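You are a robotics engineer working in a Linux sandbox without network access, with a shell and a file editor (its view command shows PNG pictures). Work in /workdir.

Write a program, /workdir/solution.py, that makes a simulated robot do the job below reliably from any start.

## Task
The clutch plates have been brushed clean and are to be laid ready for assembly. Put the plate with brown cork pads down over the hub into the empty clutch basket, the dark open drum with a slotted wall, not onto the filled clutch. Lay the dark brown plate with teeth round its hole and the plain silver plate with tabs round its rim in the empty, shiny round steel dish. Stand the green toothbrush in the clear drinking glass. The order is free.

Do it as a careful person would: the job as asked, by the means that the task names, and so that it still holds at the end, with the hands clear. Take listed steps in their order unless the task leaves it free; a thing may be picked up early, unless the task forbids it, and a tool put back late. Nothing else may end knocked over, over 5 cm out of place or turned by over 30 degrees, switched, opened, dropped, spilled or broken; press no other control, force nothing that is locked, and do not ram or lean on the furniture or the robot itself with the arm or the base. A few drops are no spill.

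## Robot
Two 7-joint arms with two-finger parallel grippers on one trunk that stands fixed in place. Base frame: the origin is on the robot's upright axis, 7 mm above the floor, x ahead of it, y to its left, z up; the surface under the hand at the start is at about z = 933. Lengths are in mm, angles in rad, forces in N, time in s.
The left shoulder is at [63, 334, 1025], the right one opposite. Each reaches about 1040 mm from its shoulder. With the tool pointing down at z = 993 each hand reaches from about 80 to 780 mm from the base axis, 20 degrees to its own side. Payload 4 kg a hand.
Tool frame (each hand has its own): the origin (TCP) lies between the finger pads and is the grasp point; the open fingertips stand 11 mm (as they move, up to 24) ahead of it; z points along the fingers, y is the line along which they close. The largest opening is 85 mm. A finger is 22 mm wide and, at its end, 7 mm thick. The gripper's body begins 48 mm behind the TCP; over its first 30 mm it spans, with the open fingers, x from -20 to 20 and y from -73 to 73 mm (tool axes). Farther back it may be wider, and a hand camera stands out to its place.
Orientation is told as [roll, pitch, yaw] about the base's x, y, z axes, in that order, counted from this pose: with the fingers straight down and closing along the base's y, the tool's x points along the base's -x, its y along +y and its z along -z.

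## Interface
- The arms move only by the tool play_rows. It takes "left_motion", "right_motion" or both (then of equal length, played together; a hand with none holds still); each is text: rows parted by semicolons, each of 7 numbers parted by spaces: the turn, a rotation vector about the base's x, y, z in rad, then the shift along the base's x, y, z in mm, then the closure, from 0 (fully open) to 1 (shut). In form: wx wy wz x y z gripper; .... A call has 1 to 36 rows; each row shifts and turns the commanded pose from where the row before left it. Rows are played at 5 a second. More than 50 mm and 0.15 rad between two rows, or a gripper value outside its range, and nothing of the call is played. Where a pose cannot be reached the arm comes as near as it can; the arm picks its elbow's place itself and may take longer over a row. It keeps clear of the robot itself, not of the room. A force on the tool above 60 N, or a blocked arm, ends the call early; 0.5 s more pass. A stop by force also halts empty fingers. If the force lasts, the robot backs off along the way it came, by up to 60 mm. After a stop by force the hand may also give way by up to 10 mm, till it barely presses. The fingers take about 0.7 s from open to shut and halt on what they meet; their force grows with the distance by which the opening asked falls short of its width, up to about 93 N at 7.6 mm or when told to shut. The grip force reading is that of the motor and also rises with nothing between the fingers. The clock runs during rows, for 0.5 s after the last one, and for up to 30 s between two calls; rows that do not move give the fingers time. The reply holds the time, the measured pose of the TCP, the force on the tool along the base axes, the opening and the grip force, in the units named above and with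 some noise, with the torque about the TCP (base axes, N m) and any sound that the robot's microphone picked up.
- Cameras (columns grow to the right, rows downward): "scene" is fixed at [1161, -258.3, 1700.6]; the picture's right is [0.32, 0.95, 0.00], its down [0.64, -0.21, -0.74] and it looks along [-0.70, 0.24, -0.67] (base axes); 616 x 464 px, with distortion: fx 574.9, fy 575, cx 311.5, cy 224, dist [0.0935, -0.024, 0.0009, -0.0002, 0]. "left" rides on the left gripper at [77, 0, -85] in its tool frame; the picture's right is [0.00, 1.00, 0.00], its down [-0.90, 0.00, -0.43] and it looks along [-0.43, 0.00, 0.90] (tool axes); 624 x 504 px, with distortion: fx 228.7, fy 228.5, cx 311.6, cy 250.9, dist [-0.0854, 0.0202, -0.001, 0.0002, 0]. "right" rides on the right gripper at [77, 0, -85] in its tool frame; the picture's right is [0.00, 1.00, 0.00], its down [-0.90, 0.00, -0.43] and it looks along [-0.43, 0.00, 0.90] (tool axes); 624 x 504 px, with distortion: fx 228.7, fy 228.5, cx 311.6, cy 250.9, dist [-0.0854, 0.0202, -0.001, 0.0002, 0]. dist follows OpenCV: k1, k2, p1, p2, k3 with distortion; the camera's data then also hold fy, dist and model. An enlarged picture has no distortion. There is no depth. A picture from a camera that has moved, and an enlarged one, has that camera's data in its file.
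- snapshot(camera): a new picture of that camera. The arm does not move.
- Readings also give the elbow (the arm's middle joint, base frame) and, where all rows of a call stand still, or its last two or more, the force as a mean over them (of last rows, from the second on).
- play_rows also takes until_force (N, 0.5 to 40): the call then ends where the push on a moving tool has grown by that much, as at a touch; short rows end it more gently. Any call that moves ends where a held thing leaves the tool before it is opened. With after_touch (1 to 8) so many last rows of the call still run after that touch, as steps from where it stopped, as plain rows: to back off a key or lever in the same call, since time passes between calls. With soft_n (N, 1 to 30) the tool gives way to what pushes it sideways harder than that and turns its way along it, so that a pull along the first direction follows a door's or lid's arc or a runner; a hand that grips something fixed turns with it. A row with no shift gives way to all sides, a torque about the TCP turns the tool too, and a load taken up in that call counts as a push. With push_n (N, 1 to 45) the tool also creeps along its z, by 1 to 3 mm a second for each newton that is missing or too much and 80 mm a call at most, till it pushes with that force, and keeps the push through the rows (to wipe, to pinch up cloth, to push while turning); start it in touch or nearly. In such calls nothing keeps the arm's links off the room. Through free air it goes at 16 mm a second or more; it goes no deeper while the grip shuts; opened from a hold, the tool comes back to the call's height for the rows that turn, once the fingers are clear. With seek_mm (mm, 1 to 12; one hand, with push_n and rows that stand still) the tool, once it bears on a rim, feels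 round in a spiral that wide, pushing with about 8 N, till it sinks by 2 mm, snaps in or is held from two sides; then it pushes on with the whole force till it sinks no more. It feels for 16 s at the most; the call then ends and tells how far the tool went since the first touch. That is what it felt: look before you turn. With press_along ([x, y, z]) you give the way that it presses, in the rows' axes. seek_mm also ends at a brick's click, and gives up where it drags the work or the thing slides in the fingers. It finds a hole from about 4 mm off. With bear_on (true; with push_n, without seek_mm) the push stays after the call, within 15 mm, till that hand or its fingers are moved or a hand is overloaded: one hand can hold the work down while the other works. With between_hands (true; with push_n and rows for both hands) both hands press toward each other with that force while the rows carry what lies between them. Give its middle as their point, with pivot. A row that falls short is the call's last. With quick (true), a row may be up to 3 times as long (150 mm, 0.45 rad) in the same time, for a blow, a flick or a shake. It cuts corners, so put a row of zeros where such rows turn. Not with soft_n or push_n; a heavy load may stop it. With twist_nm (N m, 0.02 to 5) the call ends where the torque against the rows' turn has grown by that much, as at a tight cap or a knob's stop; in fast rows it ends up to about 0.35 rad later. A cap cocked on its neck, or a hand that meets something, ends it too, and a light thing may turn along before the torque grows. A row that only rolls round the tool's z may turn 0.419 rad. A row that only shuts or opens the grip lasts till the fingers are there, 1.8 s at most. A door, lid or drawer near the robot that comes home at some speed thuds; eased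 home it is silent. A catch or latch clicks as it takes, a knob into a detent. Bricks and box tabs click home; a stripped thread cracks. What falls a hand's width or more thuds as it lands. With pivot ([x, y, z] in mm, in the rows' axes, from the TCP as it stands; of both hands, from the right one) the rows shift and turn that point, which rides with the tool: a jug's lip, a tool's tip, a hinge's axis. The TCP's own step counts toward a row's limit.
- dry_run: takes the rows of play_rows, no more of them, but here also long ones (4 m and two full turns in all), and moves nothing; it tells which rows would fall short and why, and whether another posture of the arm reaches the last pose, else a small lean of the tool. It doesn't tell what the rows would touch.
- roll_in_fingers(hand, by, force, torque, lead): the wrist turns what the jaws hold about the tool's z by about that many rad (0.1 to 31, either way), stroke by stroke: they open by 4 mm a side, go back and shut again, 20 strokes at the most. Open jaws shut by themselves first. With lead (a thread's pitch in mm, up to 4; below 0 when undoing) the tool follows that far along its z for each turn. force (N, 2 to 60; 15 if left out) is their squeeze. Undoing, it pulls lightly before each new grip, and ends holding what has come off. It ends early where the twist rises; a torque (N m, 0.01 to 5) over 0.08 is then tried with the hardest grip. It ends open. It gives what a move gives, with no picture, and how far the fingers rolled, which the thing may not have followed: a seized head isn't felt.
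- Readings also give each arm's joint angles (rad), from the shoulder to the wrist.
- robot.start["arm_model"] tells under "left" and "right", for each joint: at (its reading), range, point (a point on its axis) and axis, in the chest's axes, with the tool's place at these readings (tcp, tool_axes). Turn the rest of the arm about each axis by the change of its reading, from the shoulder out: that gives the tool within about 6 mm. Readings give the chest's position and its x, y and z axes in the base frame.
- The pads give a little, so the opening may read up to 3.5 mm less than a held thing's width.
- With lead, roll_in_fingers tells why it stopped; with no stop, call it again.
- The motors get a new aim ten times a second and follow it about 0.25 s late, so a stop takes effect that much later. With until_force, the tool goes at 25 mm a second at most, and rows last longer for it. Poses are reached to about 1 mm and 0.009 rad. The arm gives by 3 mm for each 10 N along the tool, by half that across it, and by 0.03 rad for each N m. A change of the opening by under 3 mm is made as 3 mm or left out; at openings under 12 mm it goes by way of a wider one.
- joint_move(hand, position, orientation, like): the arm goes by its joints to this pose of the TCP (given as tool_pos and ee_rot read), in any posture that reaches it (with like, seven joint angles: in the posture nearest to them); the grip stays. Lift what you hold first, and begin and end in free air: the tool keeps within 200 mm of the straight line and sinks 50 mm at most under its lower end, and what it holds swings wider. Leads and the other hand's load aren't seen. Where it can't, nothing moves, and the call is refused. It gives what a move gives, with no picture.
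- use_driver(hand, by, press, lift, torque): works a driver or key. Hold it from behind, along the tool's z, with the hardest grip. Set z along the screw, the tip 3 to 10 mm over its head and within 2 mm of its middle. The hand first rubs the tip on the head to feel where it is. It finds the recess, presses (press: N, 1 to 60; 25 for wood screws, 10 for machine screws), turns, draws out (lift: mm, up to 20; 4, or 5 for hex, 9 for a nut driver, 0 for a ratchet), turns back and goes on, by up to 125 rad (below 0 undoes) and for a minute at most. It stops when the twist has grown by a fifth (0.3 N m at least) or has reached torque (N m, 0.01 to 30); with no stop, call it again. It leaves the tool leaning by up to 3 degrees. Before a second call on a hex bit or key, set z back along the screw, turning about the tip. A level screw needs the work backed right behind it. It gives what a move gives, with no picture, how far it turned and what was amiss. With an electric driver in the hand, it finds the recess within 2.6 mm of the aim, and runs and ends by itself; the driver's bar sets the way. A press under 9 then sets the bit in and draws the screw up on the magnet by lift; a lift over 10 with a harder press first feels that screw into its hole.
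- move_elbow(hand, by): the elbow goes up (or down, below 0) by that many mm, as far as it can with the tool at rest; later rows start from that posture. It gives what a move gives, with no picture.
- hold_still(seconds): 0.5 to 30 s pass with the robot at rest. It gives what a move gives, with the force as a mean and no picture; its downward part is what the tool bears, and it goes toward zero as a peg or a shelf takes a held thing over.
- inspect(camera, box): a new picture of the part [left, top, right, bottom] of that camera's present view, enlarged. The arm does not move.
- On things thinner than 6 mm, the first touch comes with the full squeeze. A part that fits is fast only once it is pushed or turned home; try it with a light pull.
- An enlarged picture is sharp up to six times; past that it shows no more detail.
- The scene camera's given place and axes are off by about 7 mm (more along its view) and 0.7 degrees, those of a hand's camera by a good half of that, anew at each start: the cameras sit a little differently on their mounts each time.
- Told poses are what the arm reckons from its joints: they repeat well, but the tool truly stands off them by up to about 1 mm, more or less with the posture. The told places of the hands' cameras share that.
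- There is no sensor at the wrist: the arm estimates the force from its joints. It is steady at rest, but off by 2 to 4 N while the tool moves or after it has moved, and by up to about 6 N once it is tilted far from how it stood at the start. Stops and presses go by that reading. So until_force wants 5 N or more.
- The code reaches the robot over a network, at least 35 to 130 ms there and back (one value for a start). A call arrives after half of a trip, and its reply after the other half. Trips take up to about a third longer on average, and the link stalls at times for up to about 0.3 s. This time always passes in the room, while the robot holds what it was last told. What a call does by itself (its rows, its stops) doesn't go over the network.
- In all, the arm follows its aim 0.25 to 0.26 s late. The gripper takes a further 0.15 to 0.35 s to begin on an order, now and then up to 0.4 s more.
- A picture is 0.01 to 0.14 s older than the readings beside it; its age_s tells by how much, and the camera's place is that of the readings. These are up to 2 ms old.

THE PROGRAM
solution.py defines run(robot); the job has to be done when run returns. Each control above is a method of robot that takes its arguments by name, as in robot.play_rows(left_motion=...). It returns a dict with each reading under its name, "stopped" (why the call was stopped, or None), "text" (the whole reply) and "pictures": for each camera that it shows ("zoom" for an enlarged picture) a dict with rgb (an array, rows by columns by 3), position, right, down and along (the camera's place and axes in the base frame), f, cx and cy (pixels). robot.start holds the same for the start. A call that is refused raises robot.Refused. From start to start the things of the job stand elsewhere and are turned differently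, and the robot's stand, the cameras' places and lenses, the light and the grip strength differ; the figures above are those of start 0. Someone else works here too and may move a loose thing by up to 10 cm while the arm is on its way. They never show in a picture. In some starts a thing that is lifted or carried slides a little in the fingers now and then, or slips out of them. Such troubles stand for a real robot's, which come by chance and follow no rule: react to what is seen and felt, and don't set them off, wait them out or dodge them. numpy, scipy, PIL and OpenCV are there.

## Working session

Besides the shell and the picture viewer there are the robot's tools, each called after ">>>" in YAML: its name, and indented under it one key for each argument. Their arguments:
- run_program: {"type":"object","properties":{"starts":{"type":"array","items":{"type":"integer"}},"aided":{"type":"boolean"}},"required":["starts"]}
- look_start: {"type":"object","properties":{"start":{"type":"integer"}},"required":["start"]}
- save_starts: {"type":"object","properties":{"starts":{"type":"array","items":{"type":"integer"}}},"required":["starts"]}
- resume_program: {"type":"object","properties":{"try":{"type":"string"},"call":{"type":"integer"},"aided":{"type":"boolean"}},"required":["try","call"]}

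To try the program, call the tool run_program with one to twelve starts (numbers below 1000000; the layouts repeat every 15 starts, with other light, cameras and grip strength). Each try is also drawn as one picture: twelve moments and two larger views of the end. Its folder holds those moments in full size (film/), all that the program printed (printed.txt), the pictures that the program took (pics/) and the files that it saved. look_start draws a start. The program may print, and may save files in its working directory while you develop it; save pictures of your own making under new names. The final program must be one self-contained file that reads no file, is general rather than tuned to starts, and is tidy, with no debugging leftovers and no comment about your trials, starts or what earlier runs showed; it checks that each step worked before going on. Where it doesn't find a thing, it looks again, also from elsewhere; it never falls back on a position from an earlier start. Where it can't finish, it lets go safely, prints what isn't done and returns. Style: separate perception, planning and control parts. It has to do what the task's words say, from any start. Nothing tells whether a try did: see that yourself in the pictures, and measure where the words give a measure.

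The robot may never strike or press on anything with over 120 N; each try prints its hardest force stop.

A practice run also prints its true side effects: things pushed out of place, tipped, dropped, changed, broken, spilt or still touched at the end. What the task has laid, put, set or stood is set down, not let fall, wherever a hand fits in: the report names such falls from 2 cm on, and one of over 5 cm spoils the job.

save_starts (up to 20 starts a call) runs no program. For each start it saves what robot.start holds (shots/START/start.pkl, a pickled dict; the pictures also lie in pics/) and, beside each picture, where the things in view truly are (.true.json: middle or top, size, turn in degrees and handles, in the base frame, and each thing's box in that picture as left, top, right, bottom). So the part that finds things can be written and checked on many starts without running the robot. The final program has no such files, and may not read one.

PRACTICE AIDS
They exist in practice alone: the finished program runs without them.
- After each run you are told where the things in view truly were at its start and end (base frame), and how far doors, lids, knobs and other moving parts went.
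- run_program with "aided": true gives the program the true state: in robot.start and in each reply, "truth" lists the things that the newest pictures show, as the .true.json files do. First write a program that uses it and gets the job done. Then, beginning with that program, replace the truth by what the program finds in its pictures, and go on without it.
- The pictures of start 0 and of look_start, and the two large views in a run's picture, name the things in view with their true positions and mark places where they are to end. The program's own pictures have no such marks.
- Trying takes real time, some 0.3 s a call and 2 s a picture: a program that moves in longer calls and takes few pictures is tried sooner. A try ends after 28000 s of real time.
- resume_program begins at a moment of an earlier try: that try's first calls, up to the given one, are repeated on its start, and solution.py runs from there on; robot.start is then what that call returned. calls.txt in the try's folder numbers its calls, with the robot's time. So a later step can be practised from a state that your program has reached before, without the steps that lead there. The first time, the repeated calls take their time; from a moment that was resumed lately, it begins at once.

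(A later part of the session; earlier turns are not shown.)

>>> run_program:
  starts: [200,201,202,203,204,205,206,207,208,209,210,211]

```text
start 200: the program ran to its end; ended at 377 s after 277 calls; force stops 0; side effects: none; picture: runs/046_start200/film.png
truly, at the start (base frame, mm): cork-lined clutch plate middle [735.0, 219.0, 949.0], turned 22.0 degrees; clutch basket top [518.0, 54.0, 950.0], turned -96.0 degrees; toothed clutch plate middle [426.0, -137.0, 993.0], turned -96.0 degrees; steel parts dish middle [673.0, -4.0, 969.0], turned -96.0 degrees; tabbed clutch plate middle [478.0, 231.0, 998.0], turned -96.0 degrees; green toothbrush middle [324.0, 85.0, 955.0], turned -77.0 degrees; tumbler middle [332.0, -348.0, 994.0], turned 134.0 degrees; wood offcut middle [426.0, -137.0, 970.0], turned -6.0 degrees; empty clutch basket middle [518.0, 54.0, 973.0], turned -96.0 degrees; hardwood board middle [674.0, -214.0, 954.0], turned -96.0 degrees; red rag middle [700.0, -187.0, 965.0], its own corners [[569.0, -135.0, 961.0], [628.0, -272.0, 961.0], [807.0, -278.0, 959.0], [726.0, -91.0, 955.0]], 54% lying open; wood offcut middle [508.0, 236.0, 973.0], turned -96.0 degrees
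truly, at the end (base frame, mm): cork-lined clutch plate middle [516.0, 54.0, 952.0], turned -95.0 degrees; clutch basket top [516.0, 54.0, 950.0], turned -96.0 degrees; toothed clutch plate middle [672.0, -11.0, 964.0], turned -111.0 degrees; steel parts dish middle [673.0, -4.0, 969.0], turned -96.0 degrees; tabbed clutch plate middle [677.0, -3.0, 962.0], turned -39.0 degrees; green toothbrush middle [323.0, -374.0, 1040.0], turned -110.0 degrees; tumbler middle [332.0, -348.0, 994.0], turned 134.0 degrees; oiling brush middle [463.0, -609.0, 955.0], turned 84.0 degrees; steel wash tray middle [569.0, -611.0, 985.0], turned -96.0 degrees
toothbrush: the toothbrush has moved
Done.

start 201: the program ran to its end; ended at 338 s after 276 calls; force stops 0; side effects: none; picture: runs/046_start201/film.png
truly, at the start (base frame, mm): cork-lined clutch plate middle [830.0, 246.0, 943.0], turned 6.0 degrees; clutch basket top [495.0, 167.0, 944.0], turned -88.0 degrees; toothed clutch plate middle [432.0, -35.0, 987.0], turned -88.0 degrees; steel parts dish middle [656.0, 133.0, 962.0], turned -88.0 degrees; tabbed clutch plate middle [429.0, 336.0, 992.0], turned -88.0 degrees; green toothbrush middle [300.0, 337.0, 948.0], turned -91.0 degrees; tumbler middle [441.0, -204.0, 987.0], turned -60.0 degrees; wood offcut middle [432.0, -35.0, 964.0], turned 2.0 degrees; empty clutch basket middle [495.0, 167.0, 966.0], turned -88.0 degrees; wood offcut middle [458.0, 346.0, 966.0], turned -88.0 degrees; hardwood board middle [688.0, -74.0, 947.0], turned -88.0 degrees; red rag middle [710.0, -44.0, 958.0], its own corners [[573.0, -11.0, 953.0], [652.0, -139.0, 954.0], [830.0, -118.0, 952.0], [721.0, 56.0, 953.0]], 54% lying open
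truly, at the end (base frame, mm): cork-lined clutch plate middle [493.0, 168.0, 946.0], turned -88.0 degrees; clutch basket top [493.0, 167.0, 944.0], turned -88.0 degrees; toothed clutch plate middle [659.0, 127.0, 957.0], turned -89.0 degrees; steel parts dish middle [656.0, 133.0, 962.0], turned -88.0 degrees; tabbed clutch plate middle [658.0, 136.0, 956.0], turned -37.0 degrees; green toothbrush middle [448.0, -230.0, 1033.0], turned -74.0 degrees; tumbler middle [441.0, -204.0, 987.0], turned -60.0 degrees; oiling brush middle [538.0, -497.0, 949.0], turned 92.0 degrees; wood offcut middle [458.0, 346.0, 966.0], turned -88.0 degrees
truly, parts that move: idle screw of the near carburettor turns from 0 (shut) to 720 (open) degrees: 0 at the start, 0 to 0 on the way, 0 at the end
toothed plate: the toothed plate has moved
Done.

start 202: the program ran to its end; ended at 427 s after 338 calls; force stops 0; side effects: none; picture: runs/046_start202/film.png
truly, at the start (base frame, mm): cork-lined clutch plate middle [818.0, 183.0, 938.0], turned 161.0 degrees; clutch basket top [585.0, 76.0, 940.0], turned -93.0 degrees; toothed clutch plate middle [505.0, -120.0, 983.0], turned -93.0 degrees; steel parts dish middle [743.0, 28.0, 958.0], turned -93.0 degrees; tabbed clutch plate middle [534.0, 250.0, 988.0], turned -93.0 degrees; green toothbrush middle [418.0, 118.0, 944.0], turned 89.0 degrees; tumbler middle [362.0, -338.0, 983.0], turned 90.0 degrees; wood offcut middle [505.0, -120.0, 959.0], turned -3.0 degrees; wood offcut middle [565.0, 257.0, 962.0], turned -93.0 degrees; empty clutch basket middle [585.0, 76.0, 961.0], turned -93.0 degrees
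truly, at the end (base frame, mm): cork-lined clutch plate middle [585.0, 76.0, 941.0], turned 88.0 degrees; clutch basket top [584.0, 76.0, 940.0], turned -93.0 degrees; toothed clutch plate middle [747.0, 32.0, 953.0], turned -65.0 degrees; steel parts dish middle [743.0, 28.0, 958.0], turned -93.0 degrees; tabbed clutch plate middle [745.0, 29.0, 952.0], turned -88.0 degrees; green toothbrush middle [362.0, -364.0, 1029.0], turned -92.0 degrees; tumbler middle [362.0, -338.0, 983.0], turned 90.0 degrees; oiling brush middle [571.0, -589.0, 944.0], turned 87.0 degrees
tabbed plate: stopped in row 6 (left hand): the held thing left the tool
toothed plate: stopped in row 9 (left hand): the held thing left the tool
Done.

start 203: the program ran to its end; ended at 345 s after 270 calls; force stops 0; side effects: none; picture: runs/046_start203/film.png
truly, at the start (base frame, mm): cork-lined clutch plate middle [764.0, 306.0, 939.0], turned -127.0 degrees; clutch basket top [549.0, 148.0, 941.0], turned -88.0 degrees; toothed clutch plate middle [486.0, -55.0, 983.0], turned -88.0 degrees; steel parts dish middle [710.0, 114.0, 959.0], turned -88.0 degrees; tabbed clutch plate middle [483.0, 317.0, 988.0], turned -88.0 degrees; green toothbrush middle [416.0, 104.0, 945.0], turned 123.0 degrees; tumbler middle [460.0, -360.0, 984.0], turned -53.0 degrees; wood offcut middle [486.0, -55.0, 960.0], turned 2.0 degrees; wood offcut middle [512.0, 327.0, 963.0], turned -88.0 degrees; empty clutch basket middle [549.0, 148.0, 963.0], turned -88.0 degrees
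truly, at the end (base frame, mm): cork-lined clutch plate middle [549.0, 148.0, 942.0], turned 91.0 degrees; clutch basket top [548.0, 148.0, 941.0], turned -88.0 degrees; toothed clutch plate middle [712.0, 112.0, 954.0], turned -90.0 degrees; steel parts dish middle [710.0, 114.0, 959.0], turned -88.0 degrees; tabbed clutch plate middle [712.0, 117.0, 952.0], turned -28.0 degrees; green toothbrush middle [470.0, -385.0, 1030.0], turned -67.0 degrees; tumbler middle [460.0, -360.0, 984.0], turned -53.0 degrees
truly, parts that move: idle screw of the near carburettor turns from 0 (shut) to 720 (open) degrees: 0 at the start, 0 to 0 on the way, 0 at the end
Done.

start 204: the program ran to its end; ended at 381 s after 275 calls; force stops 0; side effects: none; picture: runs/046_start204/film.png
truly, at the start (base frame, mm): cork-lined clutch plate middle [665.0, 225.0, 941.0], turned 157.0 degrees; clutch basket top [532.0, 65.0, 942.0], turned -89.0 degrees; toothed clutch plate middle [464.0, -136.0, 985.0], turned -89.0 degrees; steel parts dish middle [693.0, 26.0, 960.0], turned -89.0 degrees; tabbed clutch plate middle [471.0, 236.0, 990.0], turned -89.0 degrees; green toothbrush middle [304.0, -36.0, 946.0], turned -77.0 degrees; tumbler middle [383.0, -430.0, 985.0], turned -41.0 degrees; wood offcut middle [464.0, -136.0, 962.0], turned 1.0 degrees; empty clutch basket middle [532.0, 65.0, 965.0], turned -89.0 degrees
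truly, at the end (base frame, mm): cork-lined clutch plate middle [532.0, 65.0, 944.0], turned 90.0 degrees; clutch basket top [531.0, 65.0, 942.0], turned -89.0 degrees; toothed clutch plate middle [693.0, 20.0, 955.0], turned -101.0 degrees; steel parts dish middle [693.0, 26.0, 960.0], turned -89.0 degrees; tabbed clutch plate middle [695.0, 26.0, 954.0], turned -29.0 degrees; green toothbrush middle [383.0, -457.0, 1032.0], turned -89.0 degrees; tumbler middle [383.0, -431.0, 985.0], turned -41.0 degrees; oiling brush middle [557.0, -600.0, 947.0], turned 91.0 degrees
truly, parts that move: idle screw of the near carburettor turns from 0 (shut) to 720 (open) degrees: 0 at the start, 0 to 0 on the way, 0 at the end
cork plate: stopped in row 6 (left hand): the held thing left the tool
Done.

start 205: the program ran to its end; ended at 339 s after 275 calls; force stops 0; side effects: none; picture: runs/046_start205/film.png
truly, at the start (base frame, mm): cork-lined clutch plate middle [762.0, 183.0, 944.0], turned -64.0 degrees; clutch basket top [569.0, 64.0, 945.0], turned -95.0 degrees; toothed clutch plate middle [484.0, -130.0, 988.0], turned -95.0 degrees; steel parts dish middle [726.0, 11.0, 963.0], turned -95.0 degrees; tabbed clutch plate middle [523.0, 239.0, 993.0], turned -95.0 degrees; green toothbrush middle [419.0, 172.0, 949.0], turned 63.0 degrees; tumbler middle [498.0, -383.0, 988.0], turned 148.0 degrees; wood offcut middle [484.0, -130.0, 965.0], turned -5.0 degrees; empty clutch basket middle [569.0, 64.0, 967.0], turned -95.0 degrees
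truly, at the end (base frame, mm): cork-lined clutch plate middle [572.0, 64.0, 947.0], turned -93.0 degrees; clutch basket top [572.0, 64.0, 945.0], turned -94.0 degrees; toothed clutch plate middle [726.0, 9.0, 959.0], turned -100.0 degrees; steel parts dish middle [726.0, 11.0, 963.0], turned -95.0 degrees; tabbed clutch plate middle [727.0, 13.0, 957.0], turned -29.0 degrees; green toothbrush middle [505.0, -409.0, 1035.0], turned -78.0 degrees; tumbler middle [498.0, -383.0, 988.0], turned 147.0 degrees; oiling brush middle [535.0, -600.0, 950.0], turned 85.0 degrees
Done.

start 206: the program ran to its end; ended at 348 s after 286 calls; force stops 0; side effects: none; picture: runs/046_start206/film.png
truly, at the start (base frame, mm): cork-lined clutch plate middle [811.0, 222.0, 949.0], turned -134.0 degrees; clutch basket top [569.0, 36.0, 950.0], turned -89.0 degrees; toothed clutch plate middle [503.0, -165.0, 993.0], turned -89.0 degrees; steel parts dish middle [730.0, 0.0, 968.0], turned -89.0 degrees; tabbed clutch plate middle [505.0, 206.0, 998.0], turned -89.0 degrees; green toothbrush middle [365.0, 152.0, 955.0], turned 34.0 degrees; tumbler middle [352.0, -325.0, 993.0], turned 98.0 degrees; wood offcut middle [503.0, -165.0, 970.0], turned 1.0 degrees; wood offcut middle [535.0, 216.0, 972.0], turned -89.0 degrees; empty clutch basket middle [569.0, 36.0, 972.0], turned -89.0 degrees
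truly, at the end (base frame, mm): cork-lined clutch plate middle [566.0, 37.0, 952.0], turned 91.0 degrees; clutch basket top [567.0, 37.0, 950.0], turned -89.0 degrees; toothed clutch plate middle [731.0, -5.0, 964.0], turned -100.0 degrees; steel parts dish middle [730.0, 0.0, 968.0], turned -89.0 degrees; tabbed clutch plate middle [732.0, 0.0, 962.0], turned -30.0 degrees; green toothbrush middle [350.0, -352.0, 1039.0], turned -95.0 degrees; tumbler middle [352.0, -325.0, 993.0], turned 98.0 degrees
truly, parts that move: idle screw of the near carburettor turns from 0 (shut) to 720 (open) degrees: 0 at the start, 0 to 0 on the way, 0 at the end
cork plate: the cork plate has moved
Done.

start 207: the program ran to its end; ended at 377 s after 285 calls; force stops 0; side effects: none; picture: runs/046_start207/film.png
truly, at the start (base frame, mm): cork-lined clutch plate middle [750.0, 336.0, 940.0], turned 64.0 degrees; clutch basket top [556.0, 157.0, 941.0], turned -88.0 degrees; toothed clutch plate middle [493.0, -45.0, 984.0], turned -88.0 degrees; steel parts dish middle [717.0, 123.0, 959.0], turned -88.0 degrees; tabbed clutch plate middle [490.0, 326.0, 989.0], turned -88.0 degrees; green toothbrush middle [370.0, -85.0, 945.0], turned -88.0 degrees; tumbler middle [438.0, -257.0, 984.0], turned -166.0 degrees; wood offcut middle [493.0, -45.0, 960.0], turned 2.0 degrees; empty clutch basket middle [556.0, 157.0, 964.0], turned -88.0 degrees; wood offcut middle [519.0, 336.0, 963.0], turned -88.0 degrees
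truly, at the end (base frame, mm): cork-lined clutch plate middle [555.0, 157.0, 943.0], turned -88.0 degrees; clutch basket top [556.0, 157.0, 941.0], turned -88.0 degrees; toothed clutch plate middle [720.0, 120.0, 954.0], turned -76.0 degrees; steel parts dish middle [717.0, 123.0, 959.0], turned -88.0 degrees; tabbed clutch plate middle [719.0, 124.0, 953.0], turned -19.0 degrees; green toothbrush middle [437.0, -284.0, 1030.0], turned -93.0 degrees; tumbler middle [438.0, -258.0, 984.0], turned -166.0 degrees
toothbrush: the toothbrush has moved
Done.

start 208: the program ran to its end; ended at 409 s after 326 calls; force stops 0; side effects: none; picture: runs/046_start208/film.png
truly, at the start (base frame, mm): cork-lined clutch plate middle [741.0, 270.0, 938.0], turned 135.0 degrees; clutch basket top [535.0, 121.0, 939.0], turned -87.0 degrees; toothed clutch plate middle [474.0, -82.0, 982.0], turned -87.0 degrees; steel parts dish middle [696.0, 88.0, 957.0], turned -87.0 degrees; tabbed clutch plate middle [467.0, 289.0, 987.0], turned -87.0 degrees; green toothbrush middle [355.0, 227.0, 944.0], turned -100.0 degrees; tumbler middle [514.0, -385.0, 982.0], turned 88.0 degrees; wood offcut middle [474.0, -82.0, 959.0], turned 3.0 degrees; empty clutch basket middle [535.0, 121.0, 962.0], turned -87.0 degrees
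truly, at the end (base frame, mm): cork-lined clutch plate middle [536.0, 121.0, 941.0], turned 93.0 degrees; clutch basket top [537.0, 121.0, 939.0], turned -87.0 degrees; toothed clutch plate middle [699.0, 85.0, 953.0], turned -105.0 degrees; steel parts dish middle [696.0, 88.0, 957.0], turned -87.0 degrees; tabbed clutch plate middle [697.0, 84.0, 951.0], turned 149.0 degrees; green toothbrush middle [520.0, -411.0, 1028.0], turned -77.0 degrees; tumbler middle [514.0, -385.0, 982.0], turned 88.0 degrees; oiling brush middle [584.0, -543.0, 944.0], turned 93.0 degrees
truly, parts that move: idle screw of the near carburettor turns from 0 (shut) to 720 (open) degrees: 0 at the start, 0 to 0 on the way, 0 at the end
tabbed plate: the tabbed plate has moved
tabbed plate: stopped in row 4 (left hand): the held thing left the tool
Done.

start 209: the program ran to its end; ended at 316 s after 260 calls; force stops 0; side effects: none; picture: runs/046_start209/film.png
truly, at the start (base frame, mm): cork-lined clutch plate middle [783.0, 331.0, 943.0], turned -158.0 degrees; clutch basket top [588.0, 114.0, 944.0], turned -85.0 degrees; toothed clutch plate middle [536.0, -91.0, 987.0], turned -85.0 degrees; steel parts dish middle [751.0, 88.0, 962.0], turned -85.0 degrees; tabbed clutch plate middle [514.0, 280.0, 992.0], turned -85.0 degrees; green toothbrush middle [411.0, 141.0, 948.0], turned 100.0 degrees; tumbler middle [548.0, -327.0, 987.0], turned -41.0 degrees; wood offcut middle [536.0, -91.0, 963.0], turned 5.0 degrees; wood offcut middle [543.0, 291.0, 966.0], turned -85.0 degrees; empty clutch basket middle [588.0, 114.0, 967.0], turned -85.0 degrees
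truly, at the end (base frame, mm): cork-lined clutch plate middle [589.0, 115.0, 946.0], turned 96.0 degrees; clutch basket top [588.0, 114.0, 944.0], turned -85.0 degrees; toothed clutch plate middle [752.0, 81.0, 957.0], turned -90.0 degrees; steel parts dish middle [751.0, 89.0, 962.0], turned -85.0 degrees; tabbed clutch plate middle [753.0, 93.0, 956.0], turned -19.0 degrees; green toothbrush middle [563.0, -349.0, 1033.0], turned -56.0 degrees; tumbler middle [548.0, -327.0, 987.0], turned -41.0 degrees
Done.

start 210: the program ran to its end; ended at 376 s after 286 calls; force stops 0; side effects: none; picture: runs/046_start210/film.png
truly, at the start (base frame, mm): cork-lined clutch plate middle [695.0, 202.0, 935.0], turned 35.0 degrees; clutch basket top [562.0, 67.0, 936.0], turned -94.0 degrees; toothed clutch plate middle [477.0, -128.0, 979.0], turned -94.0 degrees; steel parts dish middle [718.0, 15.0, 954.0], turned -94.0 degrees; tabbed clutch plate middle [515.0, 242.0, 984.0], turned -94.0 degrees; green toothbrush middle [382.0, 206.0, 940.0], turned 118.0 degrees; tumbler middle [476.0, -292.0, 979.0], turned 57.0 degrees; wood offcut middle [477.0, -128.0, 955.0], turned -4.0 degrees; empty clutch basket middle [562.0, 67.0, 958.0], turned -94.0 degrees
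truly, at the end (base frame, mm): cork-lined clutch plate middle [562.0, 66.0, 937.0], turned -94.0 degrees; clutch basket top [562.0, 67.0, 936.0], turned -94.0 degrees; toothed clutch plate middle [718.0, 14.0, 949.0], turned -110.0 degrees; steel parts dish middle [718.0, 15.0, 954.0], turned -94.0 degrees; tabbed clutch plate middle [722.0, 14.0, 948.0], turned -29.0 degrees; green toothbrush middle [480.0, -319.0, 1025.0], turned -82.0 degrees; tumbler middle [476.0, -292.0, 979.0], turned 57.0 degrees; oiling brush middle [531.0, -598.0, 940.0], turned 86.0 degrees
truly, parts that move: idle screw of the near carburettor turns from 0 (shut) to 720 (open) degrees: 0 at the start, 0 to 0 on the way, 0 at the end
toothed plate: the toothed plate has moved
Done.

start 211: the program ran to its end; ended at 371 s after 305 calls; force stops 0; side effects: none; picture: runs/046_start211/film.png
truly, at the start (base frame, mm): cork-lined clutch plate middle [704.0, 329.0, 944.0], turned 168.0 degrees; clutch basket top [580.0, 99.0, 945.0], turned -89.0 degrees; toothed clutch plate middle [514.0, -103.0, 988.0], turned -89.0 degrees; steel parts dish middle [741.0, 62.0, 963.0], turned -89.0 degrees; tabbed clutch plate middle [517.0, 269.0, 993.0], turned -89.0 degrees; green toothbrush middle [357.0, 147.0, 950.0], turned -115.0 degrees; tumbler middle [453.0, -457.0, 988.0], turned -118.0 degrees; wood offcut middle [514.0, -103.0, 965.0], turned 1.0 degrees; empty clutch basket middle [580.0, 99.0, 967.0], turned -89.0 degrees
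truly, at the end (base frame, mm): cork-lined clutch plate middle [582.0, 98.0, 947.0], turned 31.0 degrees; clutch basket top [581.0, 99.0, 945.0], turned -89.0 degrees; toothed clutch plate middle [742.0, 61.0, 959.0], turned -100.0 degrees; steel parts dish middle [741.0, 62.0, 963.0], turned -89.0 degrees; tabbed clutch plate middle [742.0, 59.0, 957.0], turned 158.0 degrees; green toothbrush middle [462.0, -483.0, 1035.0], turned -73.0 degrees; tumbler middle [453.0, -457.0, 988.0], turned -118.0 degrees
truly, parts that move: idle screw of the near carburettor turns from 0 (shut) to 720 (open) degrees: 0 at the start, 0 to 0 on the way, 0 at the end
tabbed plate: the tabbed plate has moved
Done.
```

View /workdir/runs/046_start202/film.png

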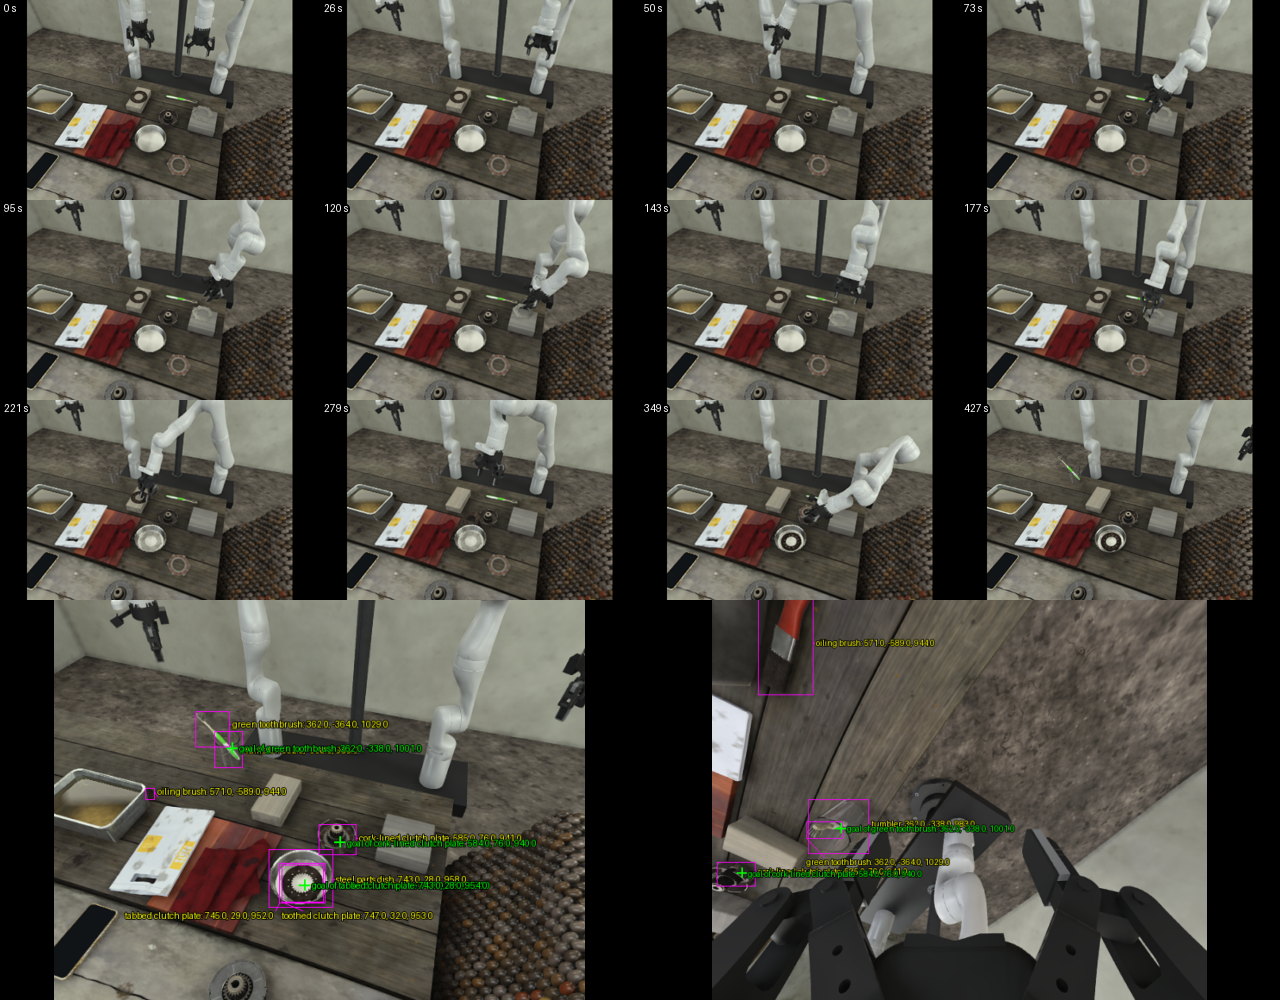

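View /workdir/runs/046_start204/film.png

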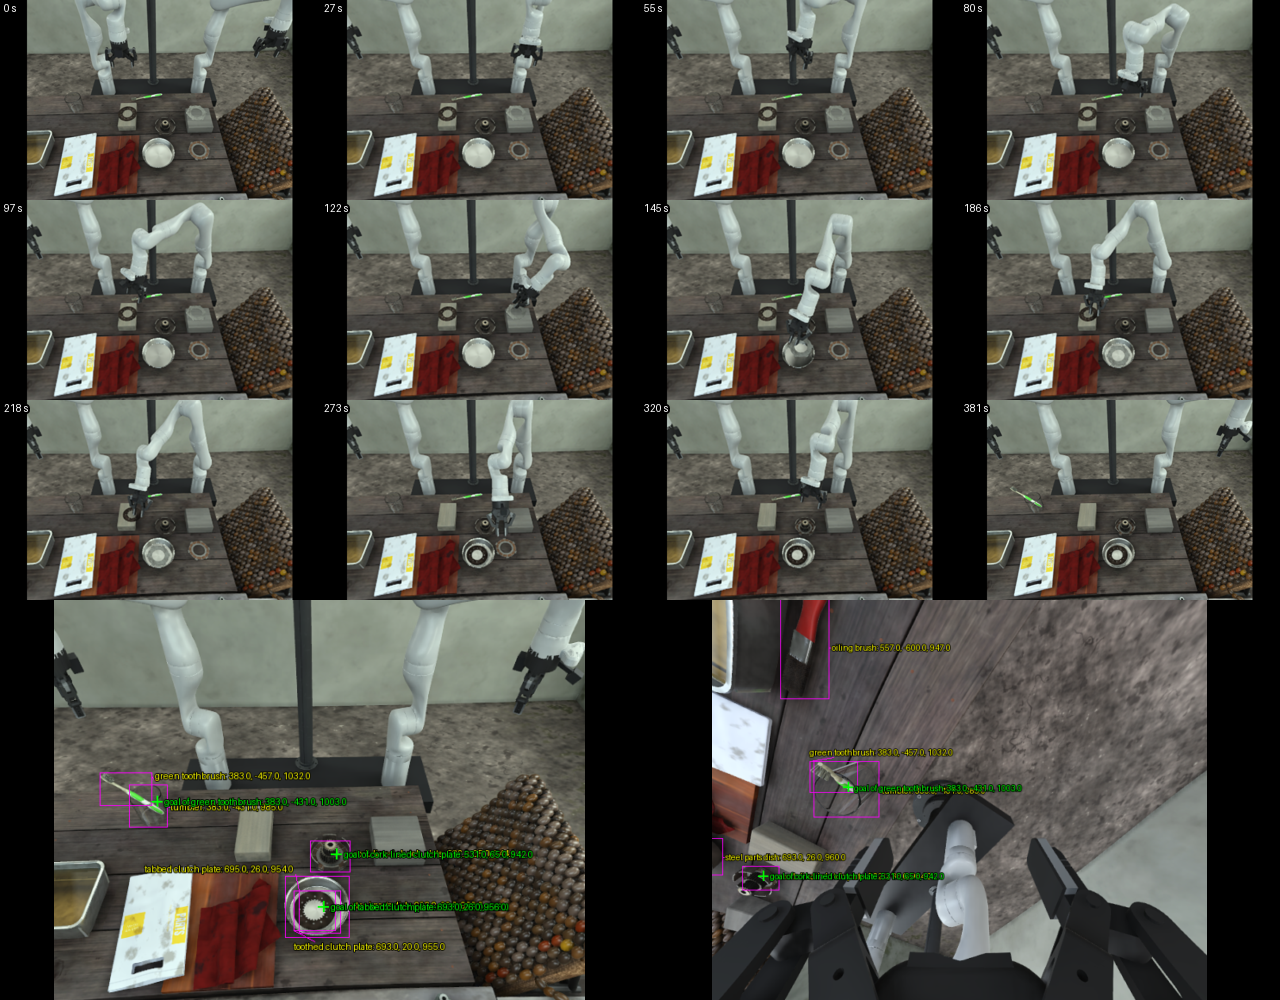

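View /workdir/runs/046_start208/film.png

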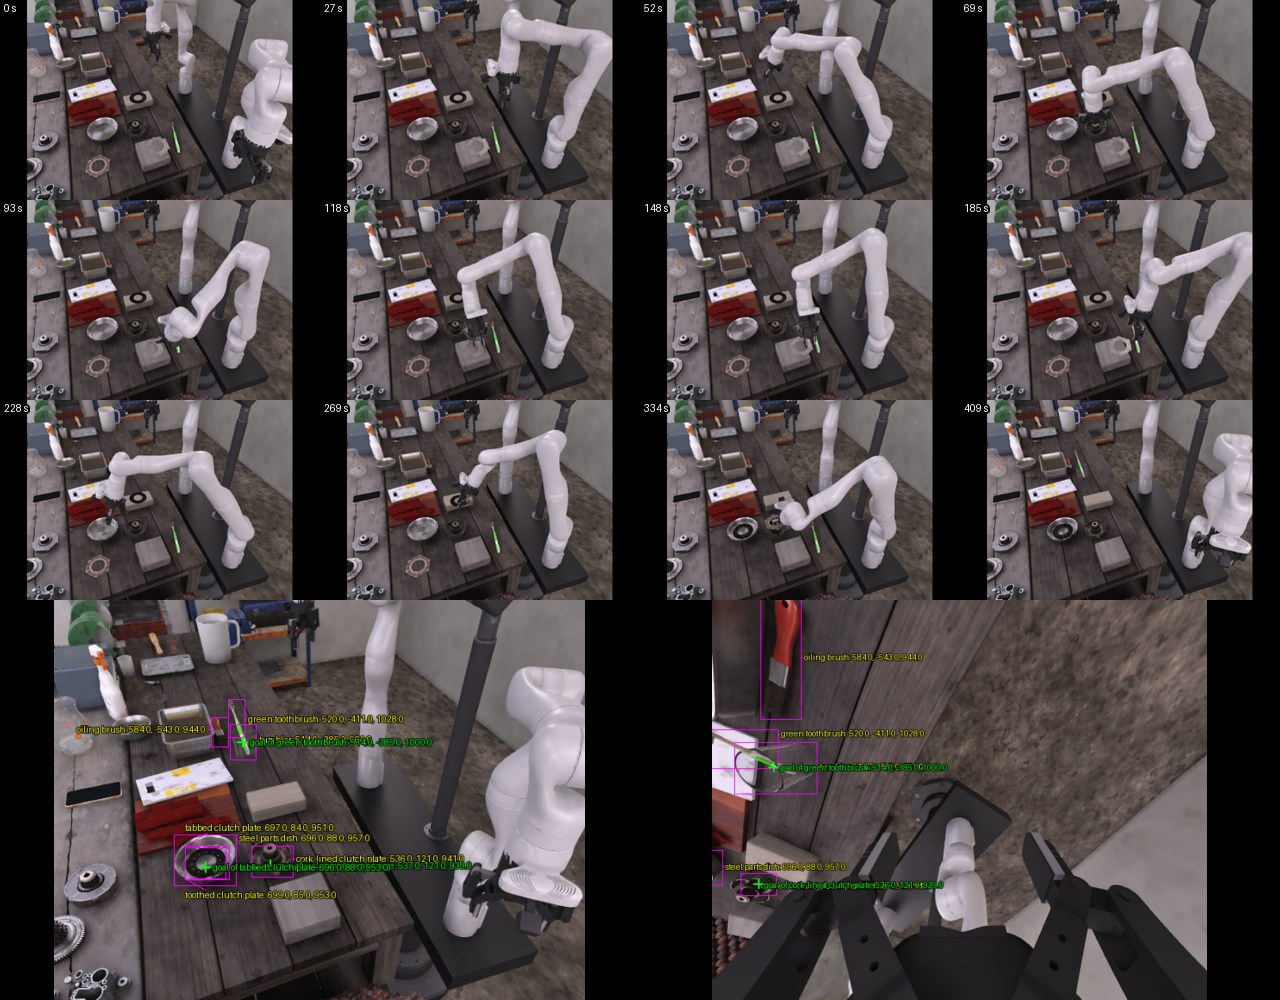

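```bash
cd /workdir && cp -r src dev/src_v8 && cmp solution.py runs/046_start200/solution.py && echo same; ls runs/046_start202; for s in 202 204 208; do echo "== $s"; cat runs/046_start$s/printed.txt; grep -n -i -E "left the tool|thud|blocked|force" runs/046_start$s/calls.txt | cut -c1-200 | head -12; done
```

```text
same
calls.txt
film
film.png
pics
printed.txt
solution.py
== 202
tabbed plate: stopped in row 6 (left hand): the held thing left the tool
toothed plate: stopped in row 9 (left hand): the held thing left the tool
Done.
== 204
cork plate: stopped in row 6 (left hand): the held thing left the tool
Done.
== 208
tabbed plate: the tabbed plate has moved
tabbed plate: stopped in row 4 (left hand): the held thing left the tool
Done.
```

```bash
cd /workdir && sed -n 1,40p solution.py; echo ...; grep -n -E "^(import|from) " solution.py; echo; grep -n -i -E "\b(trial|tried|practice|earlier run|start [0-9]|todo|fixme|hack|aided|tuned)\b" solution.py; echo "prints:"; grep -n "print(" solution.py; echo; tail -60 solution.py
```

```text
"""Lay three clutch plates ready for assembly and stand a toothbrush in a glass.

The file has four parts: geometry, perception (outline models fitted to the hand cameras'
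pictures), planning (grips and poses that are in reach and clear of the things) and control.
Lengths are in mm and angles in rad. A thing's frame lies in the middle of its underside.
"""
import itertools
from contextlib import suppress
from dataclasses import dataclass, replace

import cv2
import numpy as np
from scipy import ndimage
from scipy.optimize import least_squares
from scipy.spatial.transform import Rotation

# ======================================================================================
# Geometry
# ======================================================================================

UP = np.array([0.0, 0.0, 1.0])
DEG = np.pi / 180

CORK, TABBED, TOOTHED = "cork plate", "tabbed plate", "toothed plate"
BASKET, DISH, GLASS, BRUSH = "clutch basket", "steel dish", "glass", "toothbrush"
PLATES = (CORK, TABBED, TOOTHED)
GOALS = {TABBED: DISH, TOOTHED: DISH, CORK: BASKET, BRUSH: GLASS}

# The things' models; each is scaled to the size at which it is seen.
WALL_TOP, HUB_TOP = 27.6, 52.3
DISH_FLOOR, GLASS_FLOOR, GLASS_TOP = 14.0, 15.0, 91.0
BRUSH_HALF, BRUSH_AXIS = 94.5, 6.0


def norm(v):
    return np.linalg.norm(v, axis=-1)


def unit(v):
    v = np.asarray(v, float)
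...
7:import itertools
8:from contextlib import suppress
9:from dataclasses import dataclass, replace
11:import cv2
12:import numpy as np
13:from scipy import ndimage
14:from scipy.optimize import least_squares
15:from scipy.spatial.transform import Rotation

363:    It is tried as the guess is tilted at all levels between two heights, and in the given poses.
1251:    avoid lists the tool's poses in grips that failed; none is tried more than three times.
prints:
1978:                print(f"{kind}: {trouble}")
1996:        print(f"Not done: the {kind} is not in the {GOALS[kind]} ({trouble}).")
1998:        print("Done.")

        self.drags_left -= 1
        arm.opening = 0.0
        self.scout.travel(arm, tool.raised(70))
        arm.feel(tool.raised(10), step=5, force=10)
        if arm.feel(tool.raised(-2)):
            tool = arm.pose.raised(2.5 if self.bench.at_goal(thing.kind, 55) else 0.0)
        self.bench.put(thing.at(thing.pose.moved(pull - 10 * unit(pull))))
        arm.move(tool, tool.moved(pull), step=4)
        arm.move(arm.aim.moved(UP * 60 - unit(pull) * 10), step=12)
        arm.opening = WIDE_OPEN

    def recover(self):
        """After a setback: put back what is still held, and get clear."""
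        arm = self.arm
        with suppress(Setback, self.robot.Refused):
            if arm.load and arm.holds():
                if norm(arm.pose.p - self.taken_from.p) > 30:
                    self.scout.travel(arm, self.taken_from.raised(40))
                arm.feel(self.taken_from, step=4)
        with suppress(Setback, self.robot.Refused):
            if arm.load:
                self.let_go(6 if arm.holds() else 13)
        with suppress(Setback, self.robot.Refused):
            if self.bench.clearance(arm.pose, arm.balls()) < 40:
                arm.move(arm.reach.within(arm.aim.raised(60)), step=12)
        arm.opening = WIDE_OPEN

    def work_at(self, kind, attempts):
        """Try to put a thing in its place. Returns None if it is there, else what went wrong."""
        trouble, impasses = "it did not stay there", 0
        for attempt in range(attempts + 1):
            try:
                stray = self.find_stray(kind)
                if not stray:
                    return None
                if attempt < attempts:
                    self.put_away(stray)
            except (Setback, self.robot.Refused) as setback:
                trouble, impasses = str(setback), impasses + isinstance(setback, Impasse)
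                print(f"{kind}: {trouble}")
                self.recover()
            if impasses > 1:
                break
        return trouble


def run(robot):
    worker = Worker(robot)
    with suppress(Setback, robot.Refused):
        worker.scout.survey(worker.arm)
    undone = dict.fromkeys(GOALS)
    for attempts in (15, 12):
        undone = {kind: trouble for kind in undone if (trouble := worker.work_at(kind, attempts))}
    for arm in worker.arms:
        with suppress(Setback, robot.Refused):
            worker.scout.rest(arm)
    for kind, trouble in undone.items():
        print(f"Not done: the {kind} is not in the {GOALS[kind]} ({trouble}).")
    if not undone:
        print("Done.")
```

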